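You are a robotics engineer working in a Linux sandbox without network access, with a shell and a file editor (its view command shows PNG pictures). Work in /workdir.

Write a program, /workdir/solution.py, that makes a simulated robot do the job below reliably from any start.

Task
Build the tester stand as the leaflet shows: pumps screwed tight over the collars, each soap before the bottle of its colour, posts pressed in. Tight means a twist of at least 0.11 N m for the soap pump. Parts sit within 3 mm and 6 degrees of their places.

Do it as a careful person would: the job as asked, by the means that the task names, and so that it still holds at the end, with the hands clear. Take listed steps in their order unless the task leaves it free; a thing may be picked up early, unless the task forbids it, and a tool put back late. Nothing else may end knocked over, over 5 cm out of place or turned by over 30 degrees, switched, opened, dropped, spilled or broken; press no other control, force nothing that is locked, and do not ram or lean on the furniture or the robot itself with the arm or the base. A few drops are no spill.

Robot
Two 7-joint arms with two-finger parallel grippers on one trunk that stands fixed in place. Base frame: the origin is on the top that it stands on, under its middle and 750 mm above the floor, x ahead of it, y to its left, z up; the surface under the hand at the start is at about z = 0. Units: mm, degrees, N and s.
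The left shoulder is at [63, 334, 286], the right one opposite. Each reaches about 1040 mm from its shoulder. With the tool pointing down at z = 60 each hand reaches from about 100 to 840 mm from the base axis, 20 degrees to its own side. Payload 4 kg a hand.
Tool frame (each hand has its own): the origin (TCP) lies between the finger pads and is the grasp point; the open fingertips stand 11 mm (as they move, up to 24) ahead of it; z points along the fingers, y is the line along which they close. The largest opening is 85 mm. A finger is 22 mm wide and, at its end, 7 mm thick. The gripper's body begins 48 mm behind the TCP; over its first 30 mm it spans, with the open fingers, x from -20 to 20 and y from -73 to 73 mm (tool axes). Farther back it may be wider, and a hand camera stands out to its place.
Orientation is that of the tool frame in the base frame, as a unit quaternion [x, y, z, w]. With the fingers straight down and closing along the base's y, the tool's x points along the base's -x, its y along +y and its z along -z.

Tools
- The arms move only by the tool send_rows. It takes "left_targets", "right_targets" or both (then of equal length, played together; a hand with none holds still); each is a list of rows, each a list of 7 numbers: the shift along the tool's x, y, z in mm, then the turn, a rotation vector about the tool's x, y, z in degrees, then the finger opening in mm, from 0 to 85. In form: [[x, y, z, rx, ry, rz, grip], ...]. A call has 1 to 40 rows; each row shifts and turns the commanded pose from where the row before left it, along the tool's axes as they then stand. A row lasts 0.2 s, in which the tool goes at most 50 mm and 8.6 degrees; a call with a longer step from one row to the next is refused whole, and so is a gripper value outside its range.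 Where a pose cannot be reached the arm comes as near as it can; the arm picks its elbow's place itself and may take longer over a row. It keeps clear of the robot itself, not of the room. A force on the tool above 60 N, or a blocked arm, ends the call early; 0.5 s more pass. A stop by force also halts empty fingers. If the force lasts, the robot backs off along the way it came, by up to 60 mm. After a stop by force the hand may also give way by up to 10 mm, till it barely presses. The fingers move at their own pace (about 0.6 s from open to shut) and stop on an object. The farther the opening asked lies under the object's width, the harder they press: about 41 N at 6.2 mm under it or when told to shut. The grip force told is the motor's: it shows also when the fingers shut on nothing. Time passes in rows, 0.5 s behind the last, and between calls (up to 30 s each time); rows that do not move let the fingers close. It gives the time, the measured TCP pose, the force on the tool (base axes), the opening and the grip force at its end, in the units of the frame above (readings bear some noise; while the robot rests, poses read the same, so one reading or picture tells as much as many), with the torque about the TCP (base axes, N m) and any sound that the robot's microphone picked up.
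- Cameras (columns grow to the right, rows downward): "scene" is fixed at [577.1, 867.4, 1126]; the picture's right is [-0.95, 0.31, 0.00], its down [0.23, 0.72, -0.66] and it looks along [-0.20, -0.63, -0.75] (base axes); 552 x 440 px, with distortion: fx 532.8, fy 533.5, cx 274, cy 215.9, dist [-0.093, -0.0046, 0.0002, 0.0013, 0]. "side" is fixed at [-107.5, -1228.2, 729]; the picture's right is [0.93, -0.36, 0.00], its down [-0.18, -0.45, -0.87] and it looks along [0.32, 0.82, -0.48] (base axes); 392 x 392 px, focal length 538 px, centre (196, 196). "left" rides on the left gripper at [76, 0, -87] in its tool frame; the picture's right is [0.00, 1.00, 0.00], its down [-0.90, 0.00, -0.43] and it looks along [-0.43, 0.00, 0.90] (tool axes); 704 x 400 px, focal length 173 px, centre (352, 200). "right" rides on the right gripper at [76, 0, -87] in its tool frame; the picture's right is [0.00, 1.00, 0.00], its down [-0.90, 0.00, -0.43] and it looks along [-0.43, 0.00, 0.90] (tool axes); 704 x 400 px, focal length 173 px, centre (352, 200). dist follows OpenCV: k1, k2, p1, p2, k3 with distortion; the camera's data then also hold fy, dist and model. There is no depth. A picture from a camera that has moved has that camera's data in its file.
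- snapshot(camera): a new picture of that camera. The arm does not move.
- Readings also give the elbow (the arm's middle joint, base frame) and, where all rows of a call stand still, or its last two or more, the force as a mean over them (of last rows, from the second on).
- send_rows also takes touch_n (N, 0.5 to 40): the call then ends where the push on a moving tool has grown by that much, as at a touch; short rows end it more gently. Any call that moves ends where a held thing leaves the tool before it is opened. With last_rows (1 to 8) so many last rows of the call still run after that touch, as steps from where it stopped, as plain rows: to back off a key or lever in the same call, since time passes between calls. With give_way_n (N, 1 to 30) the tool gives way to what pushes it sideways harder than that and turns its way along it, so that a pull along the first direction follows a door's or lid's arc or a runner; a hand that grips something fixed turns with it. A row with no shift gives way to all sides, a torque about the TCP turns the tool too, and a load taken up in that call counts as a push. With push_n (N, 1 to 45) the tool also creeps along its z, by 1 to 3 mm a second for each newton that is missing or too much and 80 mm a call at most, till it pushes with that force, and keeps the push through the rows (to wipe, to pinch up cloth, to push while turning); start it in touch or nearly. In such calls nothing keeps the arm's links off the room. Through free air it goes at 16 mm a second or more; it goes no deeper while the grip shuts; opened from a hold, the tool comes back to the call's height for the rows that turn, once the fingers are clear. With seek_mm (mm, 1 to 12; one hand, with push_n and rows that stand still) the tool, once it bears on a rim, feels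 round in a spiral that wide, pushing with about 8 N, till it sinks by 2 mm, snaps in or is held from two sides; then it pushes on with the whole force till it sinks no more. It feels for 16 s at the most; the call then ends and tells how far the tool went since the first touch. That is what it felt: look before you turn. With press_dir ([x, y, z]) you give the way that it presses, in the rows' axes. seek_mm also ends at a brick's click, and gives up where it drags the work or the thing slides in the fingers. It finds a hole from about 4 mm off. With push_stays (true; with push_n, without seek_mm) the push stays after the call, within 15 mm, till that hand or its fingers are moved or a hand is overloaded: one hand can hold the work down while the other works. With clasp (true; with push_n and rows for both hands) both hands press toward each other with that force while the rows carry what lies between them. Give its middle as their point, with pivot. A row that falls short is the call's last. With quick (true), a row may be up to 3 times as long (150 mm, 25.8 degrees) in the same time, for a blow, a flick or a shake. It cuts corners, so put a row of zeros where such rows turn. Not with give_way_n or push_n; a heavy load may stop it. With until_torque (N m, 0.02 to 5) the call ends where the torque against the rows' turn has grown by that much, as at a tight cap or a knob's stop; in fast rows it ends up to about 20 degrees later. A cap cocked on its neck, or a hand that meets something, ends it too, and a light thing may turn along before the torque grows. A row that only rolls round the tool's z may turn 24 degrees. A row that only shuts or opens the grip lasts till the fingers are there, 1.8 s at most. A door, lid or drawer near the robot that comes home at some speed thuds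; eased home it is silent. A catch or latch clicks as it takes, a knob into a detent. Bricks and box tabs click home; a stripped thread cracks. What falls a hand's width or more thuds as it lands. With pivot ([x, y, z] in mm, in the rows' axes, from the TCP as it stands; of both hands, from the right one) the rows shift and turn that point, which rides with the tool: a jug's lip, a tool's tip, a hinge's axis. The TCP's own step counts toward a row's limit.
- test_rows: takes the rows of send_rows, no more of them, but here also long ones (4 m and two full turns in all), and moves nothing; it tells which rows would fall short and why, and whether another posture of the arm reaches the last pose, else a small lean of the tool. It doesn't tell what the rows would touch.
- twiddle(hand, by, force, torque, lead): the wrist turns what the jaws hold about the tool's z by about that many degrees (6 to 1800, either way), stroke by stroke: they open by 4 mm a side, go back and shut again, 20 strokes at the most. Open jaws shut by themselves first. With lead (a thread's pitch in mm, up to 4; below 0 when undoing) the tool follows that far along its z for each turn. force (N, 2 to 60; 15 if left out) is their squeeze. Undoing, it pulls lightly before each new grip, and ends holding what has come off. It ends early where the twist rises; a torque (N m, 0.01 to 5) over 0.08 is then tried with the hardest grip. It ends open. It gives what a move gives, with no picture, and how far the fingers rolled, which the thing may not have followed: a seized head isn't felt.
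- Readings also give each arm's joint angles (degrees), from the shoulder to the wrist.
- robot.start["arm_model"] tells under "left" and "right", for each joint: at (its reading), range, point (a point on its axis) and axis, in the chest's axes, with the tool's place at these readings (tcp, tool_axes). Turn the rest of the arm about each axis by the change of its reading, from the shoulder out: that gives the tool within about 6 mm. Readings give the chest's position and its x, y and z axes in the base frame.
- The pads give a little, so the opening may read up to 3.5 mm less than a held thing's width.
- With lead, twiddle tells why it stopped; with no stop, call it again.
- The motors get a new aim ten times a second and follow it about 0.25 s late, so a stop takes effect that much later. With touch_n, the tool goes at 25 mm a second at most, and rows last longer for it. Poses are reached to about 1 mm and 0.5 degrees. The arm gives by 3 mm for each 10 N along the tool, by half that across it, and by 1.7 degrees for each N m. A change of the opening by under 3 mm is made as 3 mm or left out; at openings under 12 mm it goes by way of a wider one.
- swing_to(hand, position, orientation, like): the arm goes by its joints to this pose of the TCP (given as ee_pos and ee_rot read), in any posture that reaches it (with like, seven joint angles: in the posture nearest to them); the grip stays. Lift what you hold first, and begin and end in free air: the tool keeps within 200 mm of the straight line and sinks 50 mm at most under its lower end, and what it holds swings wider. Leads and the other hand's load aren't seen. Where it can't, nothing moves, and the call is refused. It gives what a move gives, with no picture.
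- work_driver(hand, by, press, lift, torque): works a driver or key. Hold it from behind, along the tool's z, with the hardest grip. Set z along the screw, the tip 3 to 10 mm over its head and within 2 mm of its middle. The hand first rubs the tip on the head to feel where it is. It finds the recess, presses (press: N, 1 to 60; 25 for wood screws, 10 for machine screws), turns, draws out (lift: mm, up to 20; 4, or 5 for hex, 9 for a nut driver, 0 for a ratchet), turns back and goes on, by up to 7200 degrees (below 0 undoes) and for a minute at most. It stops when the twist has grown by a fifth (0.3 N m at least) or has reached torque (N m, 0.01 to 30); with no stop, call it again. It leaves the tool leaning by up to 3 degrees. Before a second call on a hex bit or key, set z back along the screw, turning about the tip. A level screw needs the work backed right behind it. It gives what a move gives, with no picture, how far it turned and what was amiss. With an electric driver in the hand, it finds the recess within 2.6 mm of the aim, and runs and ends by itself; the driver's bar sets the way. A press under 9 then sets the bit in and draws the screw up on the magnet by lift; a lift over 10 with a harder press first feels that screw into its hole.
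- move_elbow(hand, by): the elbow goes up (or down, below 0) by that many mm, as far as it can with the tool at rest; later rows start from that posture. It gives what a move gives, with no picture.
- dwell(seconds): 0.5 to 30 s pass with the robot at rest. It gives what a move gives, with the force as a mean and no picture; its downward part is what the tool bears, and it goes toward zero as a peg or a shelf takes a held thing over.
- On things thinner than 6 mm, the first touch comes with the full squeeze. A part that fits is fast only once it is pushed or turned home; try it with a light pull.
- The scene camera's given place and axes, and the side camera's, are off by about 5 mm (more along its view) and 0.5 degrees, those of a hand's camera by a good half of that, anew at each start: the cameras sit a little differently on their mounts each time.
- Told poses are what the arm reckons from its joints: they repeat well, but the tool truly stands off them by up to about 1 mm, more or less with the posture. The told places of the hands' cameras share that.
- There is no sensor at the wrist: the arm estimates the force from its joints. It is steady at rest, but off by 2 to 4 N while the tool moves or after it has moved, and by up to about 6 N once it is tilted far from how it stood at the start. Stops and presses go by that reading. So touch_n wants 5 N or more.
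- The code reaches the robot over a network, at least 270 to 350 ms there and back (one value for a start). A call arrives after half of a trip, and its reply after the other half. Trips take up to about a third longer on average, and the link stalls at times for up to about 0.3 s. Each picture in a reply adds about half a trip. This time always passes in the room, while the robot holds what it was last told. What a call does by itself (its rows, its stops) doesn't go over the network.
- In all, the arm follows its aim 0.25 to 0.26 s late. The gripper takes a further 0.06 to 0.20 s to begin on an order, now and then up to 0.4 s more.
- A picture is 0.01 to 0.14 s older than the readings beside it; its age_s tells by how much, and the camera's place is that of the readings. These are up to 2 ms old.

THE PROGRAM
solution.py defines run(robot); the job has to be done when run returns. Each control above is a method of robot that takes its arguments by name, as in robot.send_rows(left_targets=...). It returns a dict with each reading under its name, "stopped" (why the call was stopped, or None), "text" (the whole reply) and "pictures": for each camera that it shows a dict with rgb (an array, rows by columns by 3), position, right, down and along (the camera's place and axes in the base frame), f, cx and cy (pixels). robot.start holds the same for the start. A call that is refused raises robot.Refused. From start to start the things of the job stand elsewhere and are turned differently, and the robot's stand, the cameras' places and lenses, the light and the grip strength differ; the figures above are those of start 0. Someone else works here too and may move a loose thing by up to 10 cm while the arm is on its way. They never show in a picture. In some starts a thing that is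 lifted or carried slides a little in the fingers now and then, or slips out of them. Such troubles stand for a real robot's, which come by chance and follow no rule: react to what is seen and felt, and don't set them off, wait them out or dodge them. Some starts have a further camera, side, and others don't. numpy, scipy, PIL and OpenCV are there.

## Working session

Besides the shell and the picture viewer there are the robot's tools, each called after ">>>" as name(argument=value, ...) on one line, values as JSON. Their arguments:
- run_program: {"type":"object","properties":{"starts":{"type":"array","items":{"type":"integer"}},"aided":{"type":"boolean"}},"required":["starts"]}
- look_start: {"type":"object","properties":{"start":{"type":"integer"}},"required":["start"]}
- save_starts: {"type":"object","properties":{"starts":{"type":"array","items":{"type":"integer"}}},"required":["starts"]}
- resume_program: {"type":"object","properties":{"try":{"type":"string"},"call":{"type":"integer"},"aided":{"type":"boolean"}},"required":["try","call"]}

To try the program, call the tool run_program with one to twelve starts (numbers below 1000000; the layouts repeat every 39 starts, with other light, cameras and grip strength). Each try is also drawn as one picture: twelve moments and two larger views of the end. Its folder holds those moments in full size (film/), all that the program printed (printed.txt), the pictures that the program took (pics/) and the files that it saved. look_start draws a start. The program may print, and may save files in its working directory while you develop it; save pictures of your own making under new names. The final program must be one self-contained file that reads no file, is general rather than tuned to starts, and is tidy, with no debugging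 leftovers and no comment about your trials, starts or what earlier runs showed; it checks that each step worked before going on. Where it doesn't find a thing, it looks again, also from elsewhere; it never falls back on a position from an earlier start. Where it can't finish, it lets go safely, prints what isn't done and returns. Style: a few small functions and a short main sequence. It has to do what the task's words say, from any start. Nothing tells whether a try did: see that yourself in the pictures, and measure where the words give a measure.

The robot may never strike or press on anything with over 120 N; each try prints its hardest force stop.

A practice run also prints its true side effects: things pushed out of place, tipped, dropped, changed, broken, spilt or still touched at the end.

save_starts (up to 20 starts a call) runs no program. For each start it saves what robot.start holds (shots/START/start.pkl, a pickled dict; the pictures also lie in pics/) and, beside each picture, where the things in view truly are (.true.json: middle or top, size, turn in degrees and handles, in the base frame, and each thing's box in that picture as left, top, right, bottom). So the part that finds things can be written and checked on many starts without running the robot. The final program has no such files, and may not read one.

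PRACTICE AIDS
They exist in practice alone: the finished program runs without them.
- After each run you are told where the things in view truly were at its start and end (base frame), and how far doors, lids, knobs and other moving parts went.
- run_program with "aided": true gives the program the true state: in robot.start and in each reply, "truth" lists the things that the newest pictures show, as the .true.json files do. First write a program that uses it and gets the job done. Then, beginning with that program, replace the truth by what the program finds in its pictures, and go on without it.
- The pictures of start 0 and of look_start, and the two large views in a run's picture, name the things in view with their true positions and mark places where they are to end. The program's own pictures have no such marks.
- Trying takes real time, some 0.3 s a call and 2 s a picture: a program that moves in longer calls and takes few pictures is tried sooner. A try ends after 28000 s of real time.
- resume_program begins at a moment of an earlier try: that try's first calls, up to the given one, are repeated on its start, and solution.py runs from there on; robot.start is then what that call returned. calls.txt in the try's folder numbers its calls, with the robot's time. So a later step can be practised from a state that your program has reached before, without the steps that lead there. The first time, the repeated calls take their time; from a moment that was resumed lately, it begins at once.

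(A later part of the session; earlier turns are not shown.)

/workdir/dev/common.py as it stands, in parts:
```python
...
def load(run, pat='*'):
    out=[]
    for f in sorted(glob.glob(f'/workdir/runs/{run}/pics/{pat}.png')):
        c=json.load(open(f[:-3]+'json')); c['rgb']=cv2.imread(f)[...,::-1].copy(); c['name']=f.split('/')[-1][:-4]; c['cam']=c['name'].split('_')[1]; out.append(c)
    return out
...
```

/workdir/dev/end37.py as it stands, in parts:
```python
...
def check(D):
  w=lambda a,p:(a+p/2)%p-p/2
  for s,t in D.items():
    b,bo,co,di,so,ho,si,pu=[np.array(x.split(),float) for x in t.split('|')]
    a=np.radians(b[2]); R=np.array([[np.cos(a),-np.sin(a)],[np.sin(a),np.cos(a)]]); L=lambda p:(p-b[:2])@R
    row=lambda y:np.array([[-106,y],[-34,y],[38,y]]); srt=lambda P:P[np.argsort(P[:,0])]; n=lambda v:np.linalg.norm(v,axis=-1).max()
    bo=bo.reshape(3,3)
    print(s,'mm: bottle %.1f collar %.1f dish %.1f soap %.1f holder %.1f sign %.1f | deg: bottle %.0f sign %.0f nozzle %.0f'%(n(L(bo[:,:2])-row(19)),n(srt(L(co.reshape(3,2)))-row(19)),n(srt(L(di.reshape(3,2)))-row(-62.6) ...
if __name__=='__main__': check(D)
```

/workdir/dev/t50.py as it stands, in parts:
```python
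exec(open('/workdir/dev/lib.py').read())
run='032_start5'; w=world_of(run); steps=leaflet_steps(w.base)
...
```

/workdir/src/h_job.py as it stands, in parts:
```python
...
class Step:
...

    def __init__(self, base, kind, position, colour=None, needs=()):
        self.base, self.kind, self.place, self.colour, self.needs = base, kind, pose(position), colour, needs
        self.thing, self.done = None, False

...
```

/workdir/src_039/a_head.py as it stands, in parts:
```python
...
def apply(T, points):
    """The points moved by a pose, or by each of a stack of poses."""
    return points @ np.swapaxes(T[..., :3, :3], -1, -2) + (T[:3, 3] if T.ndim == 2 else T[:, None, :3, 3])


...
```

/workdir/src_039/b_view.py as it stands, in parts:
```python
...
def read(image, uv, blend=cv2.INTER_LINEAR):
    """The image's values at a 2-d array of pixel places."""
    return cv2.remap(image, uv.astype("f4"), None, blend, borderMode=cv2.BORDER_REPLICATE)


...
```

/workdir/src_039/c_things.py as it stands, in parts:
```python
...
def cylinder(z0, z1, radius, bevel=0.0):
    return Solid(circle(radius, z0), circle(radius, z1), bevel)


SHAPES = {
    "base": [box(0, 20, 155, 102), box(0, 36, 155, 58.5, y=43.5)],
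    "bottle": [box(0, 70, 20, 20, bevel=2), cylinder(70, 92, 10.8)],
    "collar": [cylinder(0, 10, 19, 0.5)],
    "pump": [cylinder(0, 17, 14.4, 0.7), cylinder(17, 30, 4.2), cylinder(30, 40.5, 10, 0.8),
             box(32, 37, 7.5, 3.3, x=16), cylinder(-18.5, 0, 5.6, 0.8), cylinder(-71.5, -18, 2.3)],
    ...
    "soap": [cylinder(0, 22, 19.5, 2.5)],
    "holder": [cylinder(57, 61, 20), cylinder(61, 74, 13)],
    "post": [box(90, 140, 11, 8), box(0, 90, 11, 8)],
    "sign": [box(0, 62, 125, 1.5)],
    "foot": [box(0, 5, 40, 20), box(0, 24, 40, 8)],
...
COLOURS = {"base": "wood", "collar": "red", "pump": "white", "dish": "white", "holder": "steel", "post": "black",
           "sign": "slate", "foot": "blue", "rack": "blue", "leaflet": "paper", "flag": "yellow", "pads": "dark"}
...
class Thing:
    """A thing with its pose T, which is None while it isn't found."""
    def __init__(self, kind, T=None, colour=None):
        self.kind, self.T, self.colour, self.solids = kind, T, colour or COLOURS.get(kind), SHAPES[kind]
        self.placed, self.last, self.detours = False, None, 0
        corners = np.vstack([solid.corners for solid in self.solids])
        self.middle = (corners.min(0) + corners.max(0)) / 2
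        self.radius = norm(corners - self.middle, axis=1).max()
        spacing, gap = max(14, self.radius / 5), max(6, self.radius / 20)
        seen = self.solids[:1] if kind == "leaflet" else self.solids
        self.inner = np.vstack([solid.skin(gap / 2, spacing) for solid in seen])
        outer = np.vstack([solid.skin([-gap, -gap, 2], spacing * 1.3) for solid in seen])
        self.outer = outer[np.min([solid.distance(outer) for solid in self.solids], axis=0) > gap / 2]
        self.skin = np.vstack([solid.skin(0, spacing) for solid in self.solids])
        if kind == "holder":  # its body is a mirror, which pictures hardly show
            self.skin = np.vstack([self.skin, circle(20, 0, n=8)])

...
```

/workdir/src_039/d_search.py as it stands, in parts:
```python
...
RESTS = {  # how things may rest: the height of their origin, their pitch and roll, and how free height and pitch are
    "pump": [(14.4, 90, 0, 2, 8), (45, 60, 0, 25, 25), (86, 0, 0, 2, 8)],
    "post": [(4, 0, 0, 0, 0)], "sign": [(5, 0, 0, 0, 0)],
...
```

```bash
cd /workdir; awk '{print substr($0,1,110)}' runs/039_start1242/calls.txt | awk 'NR>560 && NR<720' | grep -n . | cut -d: -f2- | awk 'NR%1==0' | cut -c1-70 | paste - - | head -90; ls runs/039_start1242/pics | sed -n '1,6p'; cat dev/lib.py | head -60
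```

```text
561 1999.8 s send_rows	562 2001.7 s send_rows
563 2002.7 s send_rows	564 2003.8 s send_rows
565 2005.9 s send_rows	566 2006.1 s snapshot
567 2012.7 s send_rows	568 2013.0 s snapshot
569 2021.8 s send_rows	570 2026.2 s send_rows
571 2026.5 s snapshot	572 2029.5 s send_rows
573 2029.8 s snapshot	574 2032.2 s send_rows
575 2036.6 s send_rows	576 2038.5 s send_rows
577 2041.7 s send_rows	578 2050.0 s send_rows
579 2050.2 s snapshot	580 2053.6 s send_rows
581 2053.8 s snapshot	582 2057.2 s send_rows
583 2058.4 s send_rows	584 2060.4 s send_rows
585 2060.7 s snapshot	586 2064.7 s send_rows
587 2065.0 s snapshot	588 2071.5 s send_rows
589 2071.8 s snapshot	590 2075.0 s send_rows
591 2075.3 s snapshot	592 2077.5 s send_rows
593 2081.9 s send_rows	594 2083.9 s send_rows
595 2087.1 s send_rows	596 2090.4 s send_rows
597 2092.2 s send_rows	598 2094.2 s send_rows
599 2099.0 s send_rows	600 2099.3 s snapshot
601 2102.1 s send_rows	602 2102.4 s snapshot
603 2104.9 s send_rows	604 2105.2 s snapshot
605 2108.3 s send_rows	606 2108.6 s snapshot
607 2115.1 s send_rows	608 2121.9 s send_rows
609 2122.2 s snapshot	610 2131.0 s send_rows
611 2131.3 s snapshot	612 2132.9 s send_rows
613 2134.9 s send_rows	614 2141.5 s send_rows
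615 2141.8 s snapshot	616 2144.6 s send_rows
617 2144.8 s snapshot	618 2147.4 s send_rows
619 2147.7 s snapshot	620 2150.2 s send_rows
621 2150.5 s snapshot	622 2157.1 s send_rows
623 2161.9 s send_rows	624 2162.2 s snapshot
625 2167.9 s send_rows	626 2168.2 s snapshot
627 2171.0 s send_rows	628 2171.3 s snapshot
629 2174.8 s send_rows	630 2175.1 s snapshot
631 2179.1 s send_rows	632 2179.4 s snapshot
633 2182.1 s send_rows	634 2182.4 s snapshot
635 2192.2 s send_rows	636 2192.5 s snapshot
637 2196.2 s send_rows	638 2196.5 s snapshot
639 2201.1 s send_rows	640 2201.3 s snapshot
641 2205.0 s send_rows	642 2205.3 s snapshot
643 2209.4 s send_rows	644 2209.8 s snapshot
645 2216.3 s send_rows	646 2219.1 s send_rows
647 2219.4 s snapshot	648 2222.8 s send_rows
649 2223.1 s snapshot	650 2227.4 s send_rows
651 2227.7 s snapshot	652 2231.4 s send_rows
653 2231.7 s snapshot	654 2234.7 s send_rows
655 2235.0 s snapshot	656 2251.5 s send_rows
657 2251.8 s snapshot	658 2256.1 s send_rows
659 2256.4 s snapshot	660 2259.7 s send_rows
661 2260.0 s snapshot	662 2262.9 s send_rows
663 2263.2 s snapshot	664 2266.4 s send_rows
665 2266.7 s snapshot	666 2270.0 s send_rows
667 2270.3 s snapshot	668 2273.3 s send_rows
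669 2273.5 s snapshot	670 2276.5 s send_rows
671 2276.8 s snapshot	672 2280.6 s send_rows
673 2280.8 s snapshot	674 2289.4 s send_rows
675 2293.1 s send_rows	676 2293.4 s snapshot
677 2297.7 s send_rows	678 2298.0 s snapshot
679 2301.0 s send_rows	680 2301.3 s snapshot
681 2304.4 s send_rows	682 2304.7 s snapshot
683 2307.7 s send_rows	684 2308.0 s snapshot
685 2312.4 s send_rows	686 2312.7 s snapshot
687 2326.3 s send_rows	688 2326.6 s snapshot
689 2330.1 s send_rows	690 2330.4 s snapshot
691 2333.4 s send_rows	692 2333.7 s snapshot
693 2336.6 s send_rows	694 2336.9 s snapshot
695 2340.6 s send_rows	696 2340.9 s snapshot
697 2345.9 s send_rows	698 2346.1 s snapshot
699 2351.3 s send_rows	700 2351.5 s snapshot
701 2358.8 s send_rows	702 2362.6 s send_rows
703 2362.9 s snapshot	704 2367.3 s send_rows
705 2367.6 s snapshot	706 2371.1 s send_rows
707 2371.4 s snapshot	708 2374.4 s send_rows
709 2374.7 s snapshot	710 2379.3 s send_rows
711 2379.6 s snapshot	712 2384.0 s send_rows
713 2384.3 s snapshot	714 2388.5 s send_rows
715 2388.7 s snapshot	716 2391.5 s send_rows
717 2391.8 s snapshot	718 2403.9 s send_rows
719 2404.2 s snapshot	
000_left.json
000_left.png
000_right.json
000_right.png
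000_scene.json
000_scene.png
import sys,pickle,time,os; sys.path.insert(0,'/workdir/dev')
from common import *
for f in sorted(glob.glob('/workdir/'+os.environ.get('SRC','src')+'/*.py')): exec(compile(open(f).read(),f,'exec'))
np.set_printoptions(precision=1,suppress=True,linewidth=170)
exec(open('/workdir/dev/dbg.py').read().split('def brief')[1].split('CLOCK')[0].join(['def brief','']))
def note(*a): print('  .',*map(brief,a))
class Stub:
    def __init__(s,start): s.start=pickle.load(open(f'/workdir/shots/{start%39}/start.pkl','rb'))
def trace(run):
    out=[]
    with open(f'/workdir/runs/{run}/trace.pkl','rb') as f:
        while True:
            try: out.append(dict(pickle.load(f),k=len(out)))
            except EOFError: return out
@cache
def white0(run,h): return (white_point if 'white_point' in globals() else table_colour)(load(run,'000_'+h)[0]['rgb'])
def world_of(run,st=None,robot=None):
    st=st or pickle.load(open(f'/workdir/runs/{run}/world.pkl','rb'))
    w=World(robot or Stub(int(run.split('start')[1]))); w.table=st['table']
    kinds={x[0] for x in st['things']}; ths=[t for t in w.things if t.kind in kinds]
    for t,(k,T,c,p) in zip(ths,st['things']): t.T,t.placed=T,p
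    for a,d in zip(w.arms,st['arms']):
        a.lens,a.rest=d['lens'],d['rest']; a.white=white0(run,a.hand)
        if robot is None: a.T,a.opening,a.hold=d['T'],d['opening'],d['hold']; a.held=ths[d['held']] if d['held'] is not None else None
    if robot is None: w.active=next((a for a in w.arms if a.hand==st['active']),None)
    return w
def view_of(run,st,w):
    i=HANDS.index(st['hand']); c=load(run,sorted((os.path.basename(f)[:-4] for f in glob.glob(f'/workdir/runs/{run}/pics/*.png') if '/000_' not in f),key=lambda n:int(n.split('_')[0]))[st['k']])[0]; a=w.arms[i]
    v=View(c,a.white if 'white_point' in globals() else table_colour(c['rgb'],a.white)); v.arm,v.tool,v.T,v.name=a,st['arms'][i]['T'],v.told@a.lens,str(st['n']); v.mask_hand(round(st['arms'][i]['width']))
    return v
def at(run,n):
    st=next(s for s in trace(run) if s['n']>=n); w=world_of(run,st); return w,view_of(run,st,w)
def wire(v,bodies,S=3,crop=420,centre=None,gamma=.7):
    im=cv2.resize(v.rgb,None,fx=S,fy=S,interpolation=cv2.INTER_CUBIC); im=(255*(im/255.)**gamma).astype('u1')
    for P in bodies:
        uv,d=v.project(P)
        if d.min()<10: continue
        cv2.polylines(im,[cv2.convexHull(np.int32((uv+.5)*S*8-4))],True,(255,0,255),1,shift=3)
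    c=v.project(np.array(centre,float))[0]*S; h=crop//2; x,y=int(np.clip(c[0],h,im.shape[1]-h)),int(np.clip(c[1],h,im.shape[0]-h)); im=im[y-h:y+h,x-h:x+h].copy()
    cv2.putText(im,getattr(v,'name',''),(2,12),0,.45,(255,0,0),1); return im
def bodies(ts): return [apply(u.T,s.corners) for u in ts if u.T is not None for s in u.solids]
```

```bash
cd /workdir; cat > /tmp/m1.py <<'E'
exec(open('/workdir/dev/lib.py').read())
def pics(run): return sorted((os.path.basename(f)[:-4] for f in glob.glob(f'/workdir/runs/{run}/pics/*.png') if '/000_' not in f),key=lambda n:int(n.split('_')[0]))
def sheet(run,names,P,out,half=70):
    tiles=[]
    for n in names:
        c=load(run,n)[0]; R=np.array([c['right'],c['down'],c['along']]); q=R@(np.array(P)-c['position']); u=q[:2]/q[2]*c['f']+[c['cx'],c['cy']]
        x,y=int(np.clip(u[0],half,704-half)),int(np.clip(u[1],half,400-half))
        t=cv2.resize(c['rgb'][y-half:y+half,x-half:x+half],(240,240),interpolation=cv2.INTER_CUBIC); cv2.putText(t,n,(2,14),0,.5,(255,0,0),1); tiles.append(t)
    tiles+=[tiles[0]*0]*(-len(tiles)%6)
    cv2.imwrite(out,np.vstack([np.hstack(tiles[i:i+6]) for i in range(0,len(tiles),6)])[...,::-1])
def calls(run): return [int(l.split()[0]) for l in open(f'/workdir/runs/{run}/calls.txt') if 'snapshot' in l]
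if __name__=='__main__':
    r='039_start1242'; p=pics(r); c=calls(r); print(len(p),len(c),p[:3]); sel=[n for n,k in zip(p,c) if 566<=k<=640]; print([(n,k) for n,k in zip(p,c) if 566<=k<=640]); sheet(r,sel[:24],[448,-117,20],'view/m1.png',80)
    r='039_start1151'; p=pics(r); c=calls(r); T={int(l.split()[0]):float(l.split()[1]) for l in open(f'/workdir/runs/{r}/calls.txt')}
    sel=[n for n,k in zip(p,c) if 1050<T[k]<1330]; print(len(sel)); sheet(r,sel[::max(1,len(sel)//22)][:24],[530,440,30],'view/m2.png',80)
E
python3 /tmp/m1.py
```

```text
208 208 ['015_right', '017_right', '020_right']
[('625_left', 566), ('627_left', 568), ('630_right', 571), ('632_right', 573), ('638_right', 579), ('640_right', 581), ('644_right', 585), ('646_right', 587), ('648_right', 589), ('650_right', 591), ('660_right', 600), ('662_right', 602), ('664_right', 604), ('666_right', 606), ('669_left', 609), ('671_left', 611), ('675_left', 615), ('677_left', 617), ('679_left', 619), ('681_left', 621), ('684_right', 624), ('686_right', 626), ('688_right', 628), ('690_right', 630), ('692_right', 632), ('694_right', 634), ('696_right', 636), ('698_right', 638), ('700_right', 640)]
53
```

View /workdir/view/m1.png

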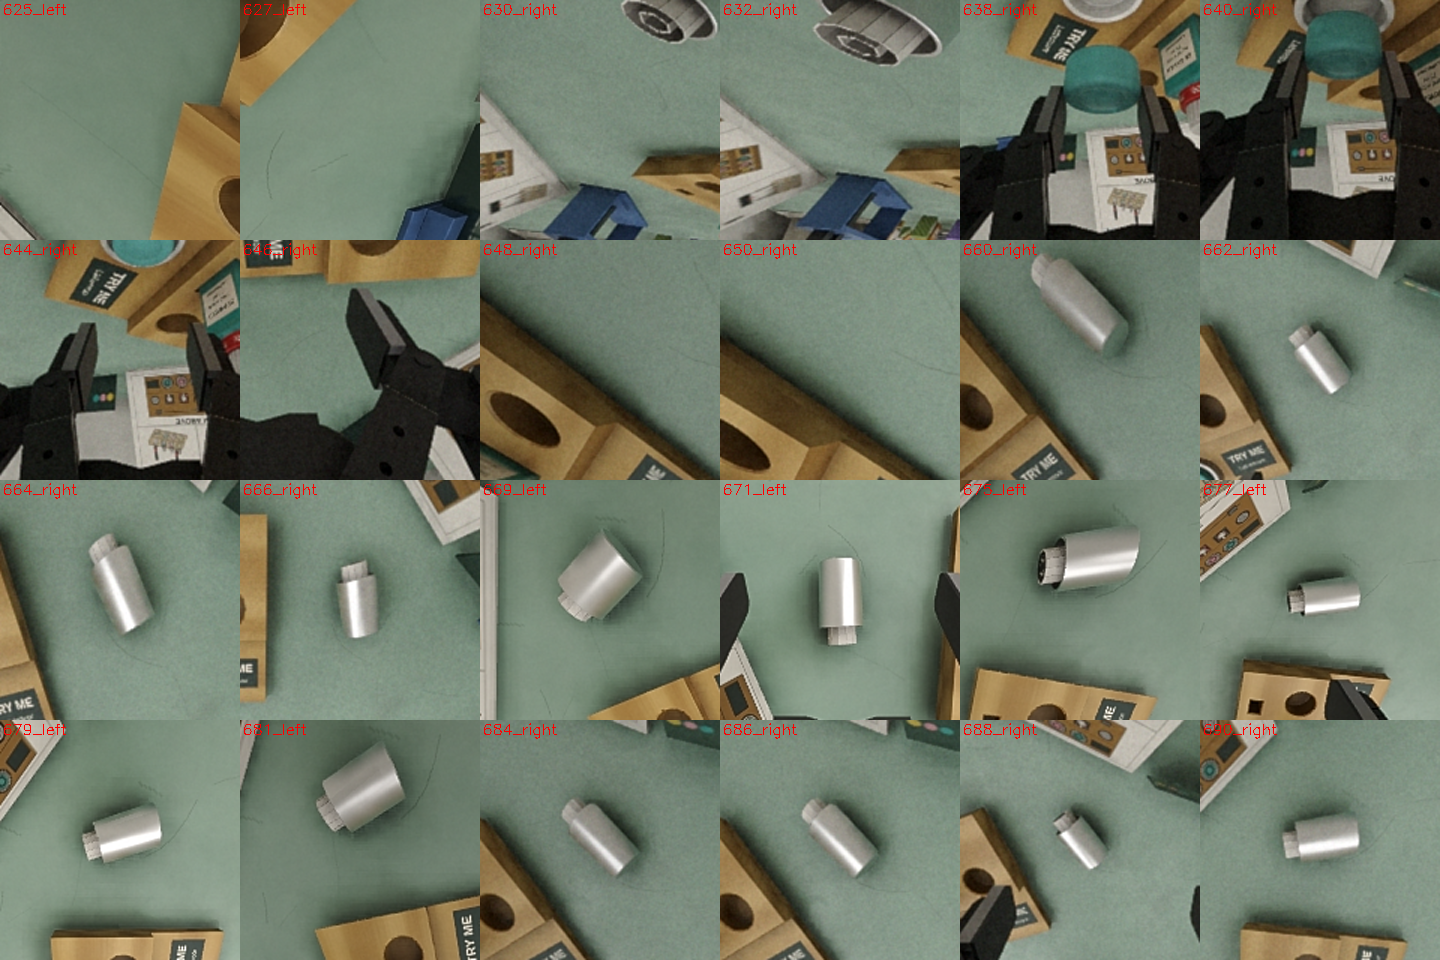

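View /workdir/view/m2.png

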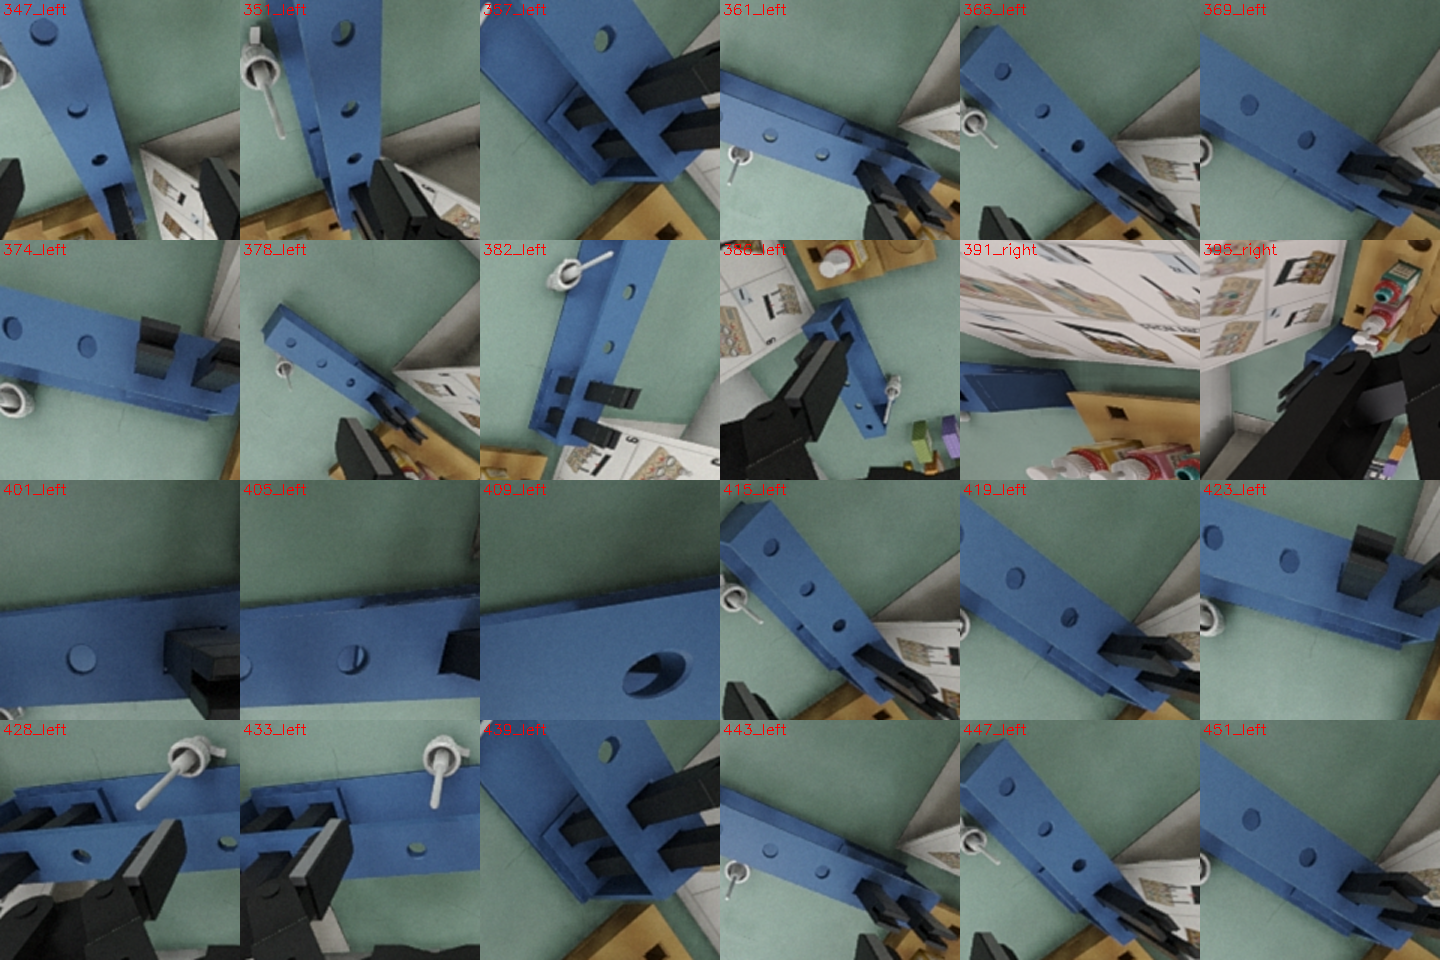

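```bash
cd /workdir; sed -n 40,74p src/g_world.py; sed -n 75,125p src/d_search.py; sed -n 108,124p src/b_view.py; cat > dev/end39.py <<'E'
from end37 import check
D={1060:"395 -17 -91|414 89 91 414 17 -179 413 -55 -179|414 16 413 -55 414 89|333 17 333 89 331 -55|333 90 333 17 331 -55|413 -130|474 -18 -91|410 89 -89",
1108:"385 98 -87|399 205 -176 403 133 94 406 61 4|402 132 400 204 406 61|321 130 317 202 324 58|318 202 322 130 324 58|410 -13|465 101 -87|398 133 -86",
1151:"401 142 -91|422 247 0 421 175 -89 420 103 -1|423 247 421 176 420 104|338 104 340 250 339 177|341 251 339 178 339 104|419 30|479 140 -91|418 248 -93",
1192:"417 -64 94|406 -172 96 400 -100 -84 395 -28 -176|406 -171 401 -99 395 -28|487 -166 482 -95 477 -21|487 -166 482 -94 477 -21|390 46|338 -69 94|410 -171 94",
1242:"250 48 -45|189 138 45 239 86 -134 290 35 -134|240 87 291 35 189 137|131 79 182 28 232 -22|131 81 183 29 231 -22|448 -117|306 104 135|185 134 -49",
1251:"397 -350 -93|422 -246 178 418 -317 -2 414 -389 -2|413 -389 422 -246 418 -318|332 -385 341 -241 337 -313|340 -242 338 -313 333 -383|410 -464|476 -355 -94|409 -389 -91",
1302:"350 -115 -87|363 -8 95 367 -80 -175 372 -152 5|367 -80 364 -7 371 -152|281 -13 286 -85 289 -156|282 -12 288 -85 291 -156|376 -226|430 -110 -87|363 -80 -90",
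1343:"398 -8 -92|421 97 89 418 25 -90 415 -47 179|421 98 418 25 416 -46|334 -44 340 100 336 27|339 101 337 28 334 -44|413 -120|477 -12 -92|413 25 -90",
1394:"405 -45 -92|427 60 -91 425 -12 0 423 -84 180|428 61 425 -12 424 -84|344 -10 345 61 342 -81|346 62 345 -10 342 -82|421 -159|485 -47 88|422 61 -96",
1414:"429 79 -90|448 185 -89 448 113 2 448 41 2|448 42 448 185 447 113|366 113 366 185 366 41|367 185 366 113 367 41|449 -33|508 79 -90|443 184 -89",
1471:"418 -152 -91|438 -46 -90 437 -118 -179 436 -190 -179|436 -191 437 -119 438 -47|355 -189 356 -46 355 -116|357 -46 357 -117 355 -189|436 -265|497 -155 89|434 -46 -90",
1488:"416 -44 -88|432 63 2 434 -9 -177 435 -82 2|432 62 435 -81 434 -11|351 61 352 -13 354 -85|351 60 353 -11 353 -84|438 -155|495 -42 -88|427 63 -89"}
check(D)
E
cd dev; python3 end39.py | tail -12
```

```text
        x, y, _ = apply(inv(self.table), point)
        return -795 < x < -8 and y > 12

    def area(self, centre=None, half=0):
        """A grid over the part of the table that belongs to the job, or over a square of it."""
        low, high = np.array([-770, 25]), np.array([-15, 1230])
        if centre is not None:
            middle = np.clip(apply(inv(self.table), centre)[:2], low, high)
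            low, high = np.maximum(low, middle - half), np.minimum(high, middle + half)
        return apply(self.table, np.mgrid[low[0]:high[0]:4.0, low[1]:high[1]:4.0, 0:1.0][..., 0].transpose(1, 2, 0))


def likely_poses(world, thing, covers):
    """Where a thing is to be expected by its kind."""
    holders = {other.kind: other.T for other in world.known()}
    if thing.kind == "post" and "rack" in holders:
        return [holders["rack"] @ pose([x, 0, 4]) for x in (-104, -58, 58, 104)]
    if thing.kind == "sign" and "foot" in holders:
        return [holders["foot"] @ pose([0, 0, 5])]
    if thing.kind == "leaflet":
        rests = [world.table @ pose([-100, y, 0]) for y in range(300, 1600, 200)]
        return [climb(thing, nearest(covers, T[:3, 3]), T, [30, 120, 0, 0, 0, 4])[0] for T in rests]
    return []


def credit(world, thing, T, covers):
    """Fits the thing from a rough pose; a fit that has nothing to keep it so has less merit."""
    merit, T = judge(thing, T, covers)
    points = apply(T, thing.skin)
    near = {other.kind for other in world.known([thing, world.wall]) if other.distance(points).min() < 10}
    if thing.kind in PROPS and lean_of(T) < 20:
        return merit * (1 if near & PROPS[thing.kind] else 0.35), T
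    return merit * (1 if near or stands(T) or apply(T, thing.middle)[2] < 28 else 0.6), T


    """Rough poses for the thing in the area."""
    found, slack = [], min(4 + thing.radius ** 2 / 500, 45)
    rests = RESTS.get(thing.kind, [(0, 0, 0, 0, 0)]) + FALLEN.get(thing.kind, []) * (thing.last is not None)
    for height, pitch, roll, rise, lean in rests:
        rest = pose(height * UP, 0, pitch, roll)
        anchor = apply(rest, thing.solids[0].centre)
        for point in peaks(thing, covers, area, anchor[2], count):
            uneven = point[2] > anchor[2] + 1
            free = [slack, slack, rise + 8 * uneven, 180 * (thing.kind == "pump"), lean + 15 * uneven, 180]
            found.append(climb(thing, nearest(covers, point), shifted(rest, point - anchor), free))
    found.sort(key=lambda f: -f[1])
    return [T for T, score in found[:count] if score > 0.5 * found[0][1]]


def bed(thing, covers):
    """Fits a thing that is seen nearly on the table so that it rests on it, with no part sunk in."""
    def lowest(solids):
        return min(apply(thing.T, np.vstack([solid.corners for solid in solids])), key=lambda point: point[2])

    touch = lowest(thing.solids[:1])
    if abs(touch[2]) < 6:
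        thing.T, pivot = shifted(thing.T, -touch[2] * UP), pose(touch * [1, 1, 0])
        refine(thing, covers, [3, 3, 0, 2, 2, 2], (4, 2, 2), pivot)
        sunk = lowest(thing.solids) - pivot[:3, 3]
        if sunk[2] < 0 and norm(sunk) > 40:
            turn = np.cross(UP, sunk) * np.degrees(sunk[2] / norm(sunk) ** 2)
            thing.T = pivot @ twist([0, 0, 0, *turn]) @ inv(pivot) @ thing.T


def judge(thing, T, covers):
    """Fits the thing from a rough pose, to far and to near edges; gives the better fit's merit (0 to 1) and pose."""
    thing, fits = Thing(thing.kind, T, thing.colour), []
    near, free = nearest(covers, thing.centre), not stands(T)
    for reaches in (8, 5, 3, 2, 2), (3, 2, 2):
        thing.T = T
        match = refine(thing, near, [4, 4, 4 * free, 5 * free, 5 * free, 6], reaches)
        fits.append((match * max(contrast(thing, thing.T[None], near)[0], 0), thing.T))
    merit, thing.T = fits[1] if fits[1][0] > 1.1 * fits[0][0] else fits[0]
    if free:
        bed(thing, near)
    share = 0.45 if thing.kind == "post" and free else 1  # the rack leaves no more than this of a post in sight
    return share * merit, thing.T
                like = ramp(off, 1.3 * tolerance, 0.7 * tolerance) * ramp(saturation, 0.7 * least, 1.1 * least)
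                like *= ramp(light, -2.0, -1.6)
            elif colour == "white":
                like = ramp(a, 0.1, 0.05) * ramp(saturation, 0.16, 0.11) * ramp(light, -0.9, -0.5)
            elif colour == "steel":
                like = ramp(a, 0.1, 0.05) * ramp(saturation, 0.2, 0.13)
            elif colour == "paper":
                like = ramp(a, 0.1, 0.05)
            elif colour == "dark":
                like = ramp(light, -0.15, -0.35)
            elif colour == "black":
                like = ramp(light, -0.7, -1.0) * ramp(saturation, 0.45, 0.33)
            else:
                like = ramp(light, -0.3, -0.6) * ramp(b, -0.15, -0.08) * ramp(saturation, 0.5, 0.4)
            self.maps[colour] = np.uint8(255 * like + 0.5)
        return read(self.maps[colour], uv) / 255

1060 mm: bottle 1.9 collar 1.9 dish 1.7 soap 1.3 holder 1.2 sign 0.4 | deg: bottle 2 sign 0 nozzle 2
1108 mm: bottle 0.8 collar 1.8 dish 1.4 soap 1.9 holder 0.2 sign 1.6 | deg: bottle 1 sign 0 nozzle 1
1151 mm: bottle 0.9 collar 1.3 dish 1.1 soap 2.1 holder 1.0 sign 1.2 | deg: bottle 2 sign 0 nozzle -2
1192 mm: bottle 1.1 collar 0.7 dish 1.5 soap 0.8 holder 0.5 sign 0.5 | deg: bottle 2 sign 0 nozzle 0
1242 mm: bottle 1.7 collar 1.6 dish 1.3 soap 2.3 holder 144.7 sign 0.2 | deg: bottle 1 sign 0 nozzle -4
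1251 mm: bottle 1.0 collar 1.0 dish 1.0 soap 1.7 holder 1.2 sign 0.9 | deg: bottle 1 sign -1 nozzle 2
1302 mm: bottle 1.0 collar 1.3 dish 1.1 soap 2.4 holder 1.2 sign 1.4 | deg: bottle 2 sign 0 nozzle -3
1343 mm: bottle 0.8 collar 0.8 dish 1.3 soap 0.9 holder 0.6 sign 1.2 | deg: bottle 2 sign 0 nozzle 2
1394 mm: bottle 0.7 collar 1.4 dish 2.4 soap 1.8 holder 1.7 sign 1.3 | deg: bottle 2 sign 0 nozzle -4
1414 mm: bottle 0.0 collar 1.0 dish 0.4 soap 0.6 holder 1.0 sign 0.0 | deg: bottle 2 sign 0 nozzle 1
1471 mm: bottle 0.9 collar 1.1 dish 1.7 soap 1.1 holder 1.2 sign 1.6 | deg: bottle 2 sign 0 nozzle 1
1488 mm: bottle 1.5 collar 1.7 dish 1.8 soap 1.8 holder 0.9 sign 0.8 | deg: bottle 1 sign 0 nozzle -1
```

```bash
cd /workdir; python3 - <<'E'
s=open('src/c_things.py').read()
s=s.replace('''    "holder": [cylinder(57, 61, 20), cylinder(61, 74, 13)],
''','''    "holder": [cylinder(57, 61, 20), cylinder(61, 74, 13)],
    "lying holder": [cylinder(0, 61, 20), cylinder(61, 74, 13)],
''')
s=s.replace('''        self.kind, self.T, self.colour, self.solids = kind, T, colour or COLOURS.get(kind), SHAPES[kind]
''','''        self.kind, self.T, self.colour = kind, T, colour or COLOURS.get(kind)
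        self.solids = SHAPES["lying holder" if kind == "holder" and T is not None and T[2, 2] < 0.5 else kind]
''')
s=s.replace("# its body is a mirror, which pictures hardly show","# upright, its body mirrors the table and pictures hardly show it")
open('src/c_things.py','w').write(s)
s=open('src/d_search.py').read()
s=s.replace('''        anchor = apply(rest, thing.solids[0].centre)
''','''        thing = Thing(thing.kind, rest, thing.colour)
        anchor = apply(rest, thing.solids[0].centre)
''')
s=s.replace('''(86, 0, 0, 2, 8)],''','''(86, 0, 0, 2, 8), (40, 165, 0, 5, 25)],''')
open('src/d_search.py','w').write(s)
E
cat /tmp/r1.py; grep -n "^def relay_plan" -B2 -A32 src/f_plan.py; sed -n 88,135p src/f_plan.py; grep -n "def climb" -A22 src/d_search.py
```

```text
exec(open('/workdir/dev/lib.py').read())
run='038_start943'; w=World(Stub(943)); Rc=np.array([[0,-.9,-.43,76],[1,0,0,0],[0,-.43,.9,-87],[0,0,0,1.]]); Rc[:3,:3]=Rotation.from_matrix(Rc[:3,:3]).as_matrix()
def V(n,op=85):
    c=load(run,f'{n:03d}_*')[0]; a=w.arms[HANDS.index(c['cam'])]; a.white=white0(run,c['cam']); v=View(c,a.white); v.arm=a; v.tool=v.T@inv(Rc); v.mask_hand(op); return v
ns=sorted(int(os.path.basename(f).split('_')[0]) for f in glob.glob(f'/workdir/runs/{run}/pics/*.png') if '/000_' not in f)
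sv=[V(n) for n in ns[:16]]; calibrate(w,sv); w.table=w.wall.T=find_table(sv); find(w,w.base,sv,w.area()); calibrate(w,sv)
for t in w.things[1:6]: find(w,t,sv,w.area())
hv=[V(n) for n in (364,366,368,370)]
for v in hv: v.T=v.told@v.arm.lens
p=next(t for t in w.things if t.kind=='pump'); find(w,p,hv,w.area(np.array([550,370,0]),100))
rack=w.things[3]; print('rack survey',brief(rack.T),'close',brief(judge(rack,rack.T,w.covers(hv,rack))[1])); 
print('pump in rack frame',brief(inv(rack.T)@p.T),'nozzle tip',apply(inv(rack.T)@p.T,np.array([23.5,0,35])))
arm=w.arms[0]; arm.T=hv[-1].tool; w.active=arm
for a in w.arms: a.rest=a.from_polar([a.side*90,400,340,0,0,0])
pickle.dump((w.table,[t.T for t in w.things],[a.lens for a in w.arms],arm.T,V(377,17).tool),open('/tmp/r1.pkl','wb'))
209-
210-
211:def relay_plan(world, thing, goal, ignored=()):
212-    """The easiest way to set the thing down where it can be taken better."""
213-    poses, onward = free_poses(world, thing), []
214-    if not poses or thing.kind == "sign":
215-        return NO_PLAN
216-    for arm in world.arms:
217-        relief = world.relief(arm, [thing])
218-        put_cost = holds(arm, relief, thing, [goal], True)[0]
219-        wanted = put_cost < put_cost.min() + 1.2
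220-        onward.append((holds(arm, relief, thing, poses, False, wanted)[0] + put_cost).min(1))
221-    return best_plan(world, thing, poses, np.minimum(np.min(onward, axis=0), 15) + 2, ignored)
# ---------------------------------------------------------------- choosing grasps

# The height of the pinch, how far the tips reach past it, the width there, its price, the turn round the thing's
# axis, and the turn round the tool's own.
Grip = namedtuple("Grip", "height depth width price yaw spin", defaults=(0, 0, 0))
GRIPS = {
    "bottle": [Grip(56, 8, 40), Grip(84, 8, 21.6, 2.5), Grip(15, 4, 40, 5)]
    + [Grip(84, 3, 21.6, 5, yaw) for yaw in (-30, -18, 18, 30)],
    "collar": [Grip(5, 3.5, 38), Grip(7, 3.5, 38, 0.7), Grip(8.5, 3.5, 38, 2)],
    "pump": [Grip(11, 6.5, 28.7), Grip(11, 3.5, 28.7, 1.5), Grip(-13, 5, 11.2, 2), Grip(-35, 4, 4.6, 3),
             Grip(-48, 4, 4.6, 3.3), Grip(-58, 4, 4.6, 3.5), Grip(-66, 4, 4.6, 4),
             Grip(8, -7.5, 17, 3, spin=90), Grip(8, -7.5, 17, 3, spin=-90)],
    "dish": [Grip(10, 5, 55), Grip(14, 4.5, 55, 0.1), Grip(16.5, 4.5, 55, 1)],
    "soap": [Grip(10, 5.5, 39), Grip(18.5, 4.5, 39, 0.1), Grip(20.5, 4.5, 39, 1.5)],
    "holder": [Grip(45, 9, 40)],
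    "post": [Grip(125, 10, 16), Grip(120, 2, 16, 3), Grip(120, -1.5, 22, 3, yaw=90)],
    "sign": [Grip(52, 10, 3)],
}
PERIODS = {"bottle": 90, "post": 180, "sign": 180}  # after how many degrees a thing looks the same; the rest is round
TILTS = np.unique(np.outer([-1, 1], [0, 5, 10, 20, 30, 37, 45, 55, 70, 80, 90, 97, 105, 120]))
ROLLS = (0, -12, 12, -24, 24, -36, 36, -48, 48, -60, 60)
Plan = namedtuple("Plan", "cost arm pick put goal width")
NO_PLAN = Plan(np.inf, *[None] * 5)


def grasps(kind, grip):
    """The tool's poses on a thing, one for each tilt; flat things are held with the pads' lower corner."""
    slides = np.clip(TILTS / 5, -5, 5) * (kind in ("collar", "dish", "soap"))
    return np.array([tool(grip.height * UP, grip.yaw, tilt)
                     @ pose([-slide, 0, grip.depth - fingertip(grip.width)], grip.spin)
                     for tilt, slide in zip(TILTS, slides)])


def turned(kind, T, rolls=(0,)):
    """The poses that are as good as T; of a lying thing, those with its y axis level or, if it is round, so rolled."""
    period = PERIODS.get(kind, 15)
    if lean_of(T) < 25:
        turns = np.arange(0, 360, period)
    elif kind in PERIODS:
        turns = period * round(heading(T[2]) / period) + np.array([0, 180])
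    else:
        turns = heading(T[2]) + np.add.outer([0, 180], rolls).ravel()
    return T @ twist(turns[:, None] * [0, 0, 0, 0, 0, 1])


def openings(kind, width):
    """How far the fingers open to take a thing and to let it go."""
    return width + 10, 54 if kind == "pump" and width > 20 else width + 7
34:def climb(thing, covers, rest, free):
35-    """Tries poses about a first guess, ever closer to the best ones.
36-
37-    free tells how far they may differ in x, y, z, in the turn about the thing's own axis, in pitch and in yaw.
38-    """
39-    pivot = pose(apply(rest, thing.solids[0].centre), heading(rest[:3, 1]) - 90)
40-    x = RANDOM.uniform(-1, 1, (160, 6)) * free
41-    for share in np.geomspace(0.6, 0.05, 8):
42-        moves = twist(x * [0, 0, 0, 0, 0, 1]) @ twist(x * [1, 1, 1, 0, 1, 0])
43-        poses = pivot @ moves @ inv(pivot) @ rest @ twist(x[:, 3:4] * [0, 0, 0, 0, 0, 1])
44-        score = contrast(thing, poses, covers)
45-        x = np.tile(x[np.argsort(-score)[:5]], (10, 1))
46-        x[5:] += RANDOM.normal(size=(45, 6)) * RANDOM.integers(2, size=(45, 6)) * np.minimum(free, 70) * share
47-    return poses[score.argmax()], score.max()
48-
49-
50-def nearest(covers, point, count=5):
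51-    """Of the views that have the point in sight, the nearest ones."""
52-    def order(view):
53-        uv, depth = view.project(point[None, None])
54-        hidden = depth[0, 0] < 20 or read(covers[view], uv)[0, 0] > point[2] + 1
55-        return norm(view.T[:3, 3] - point) + 500 * hidden
56-    return {view: covers[view] for view in sorted(covers, key=order)[:count]}
```

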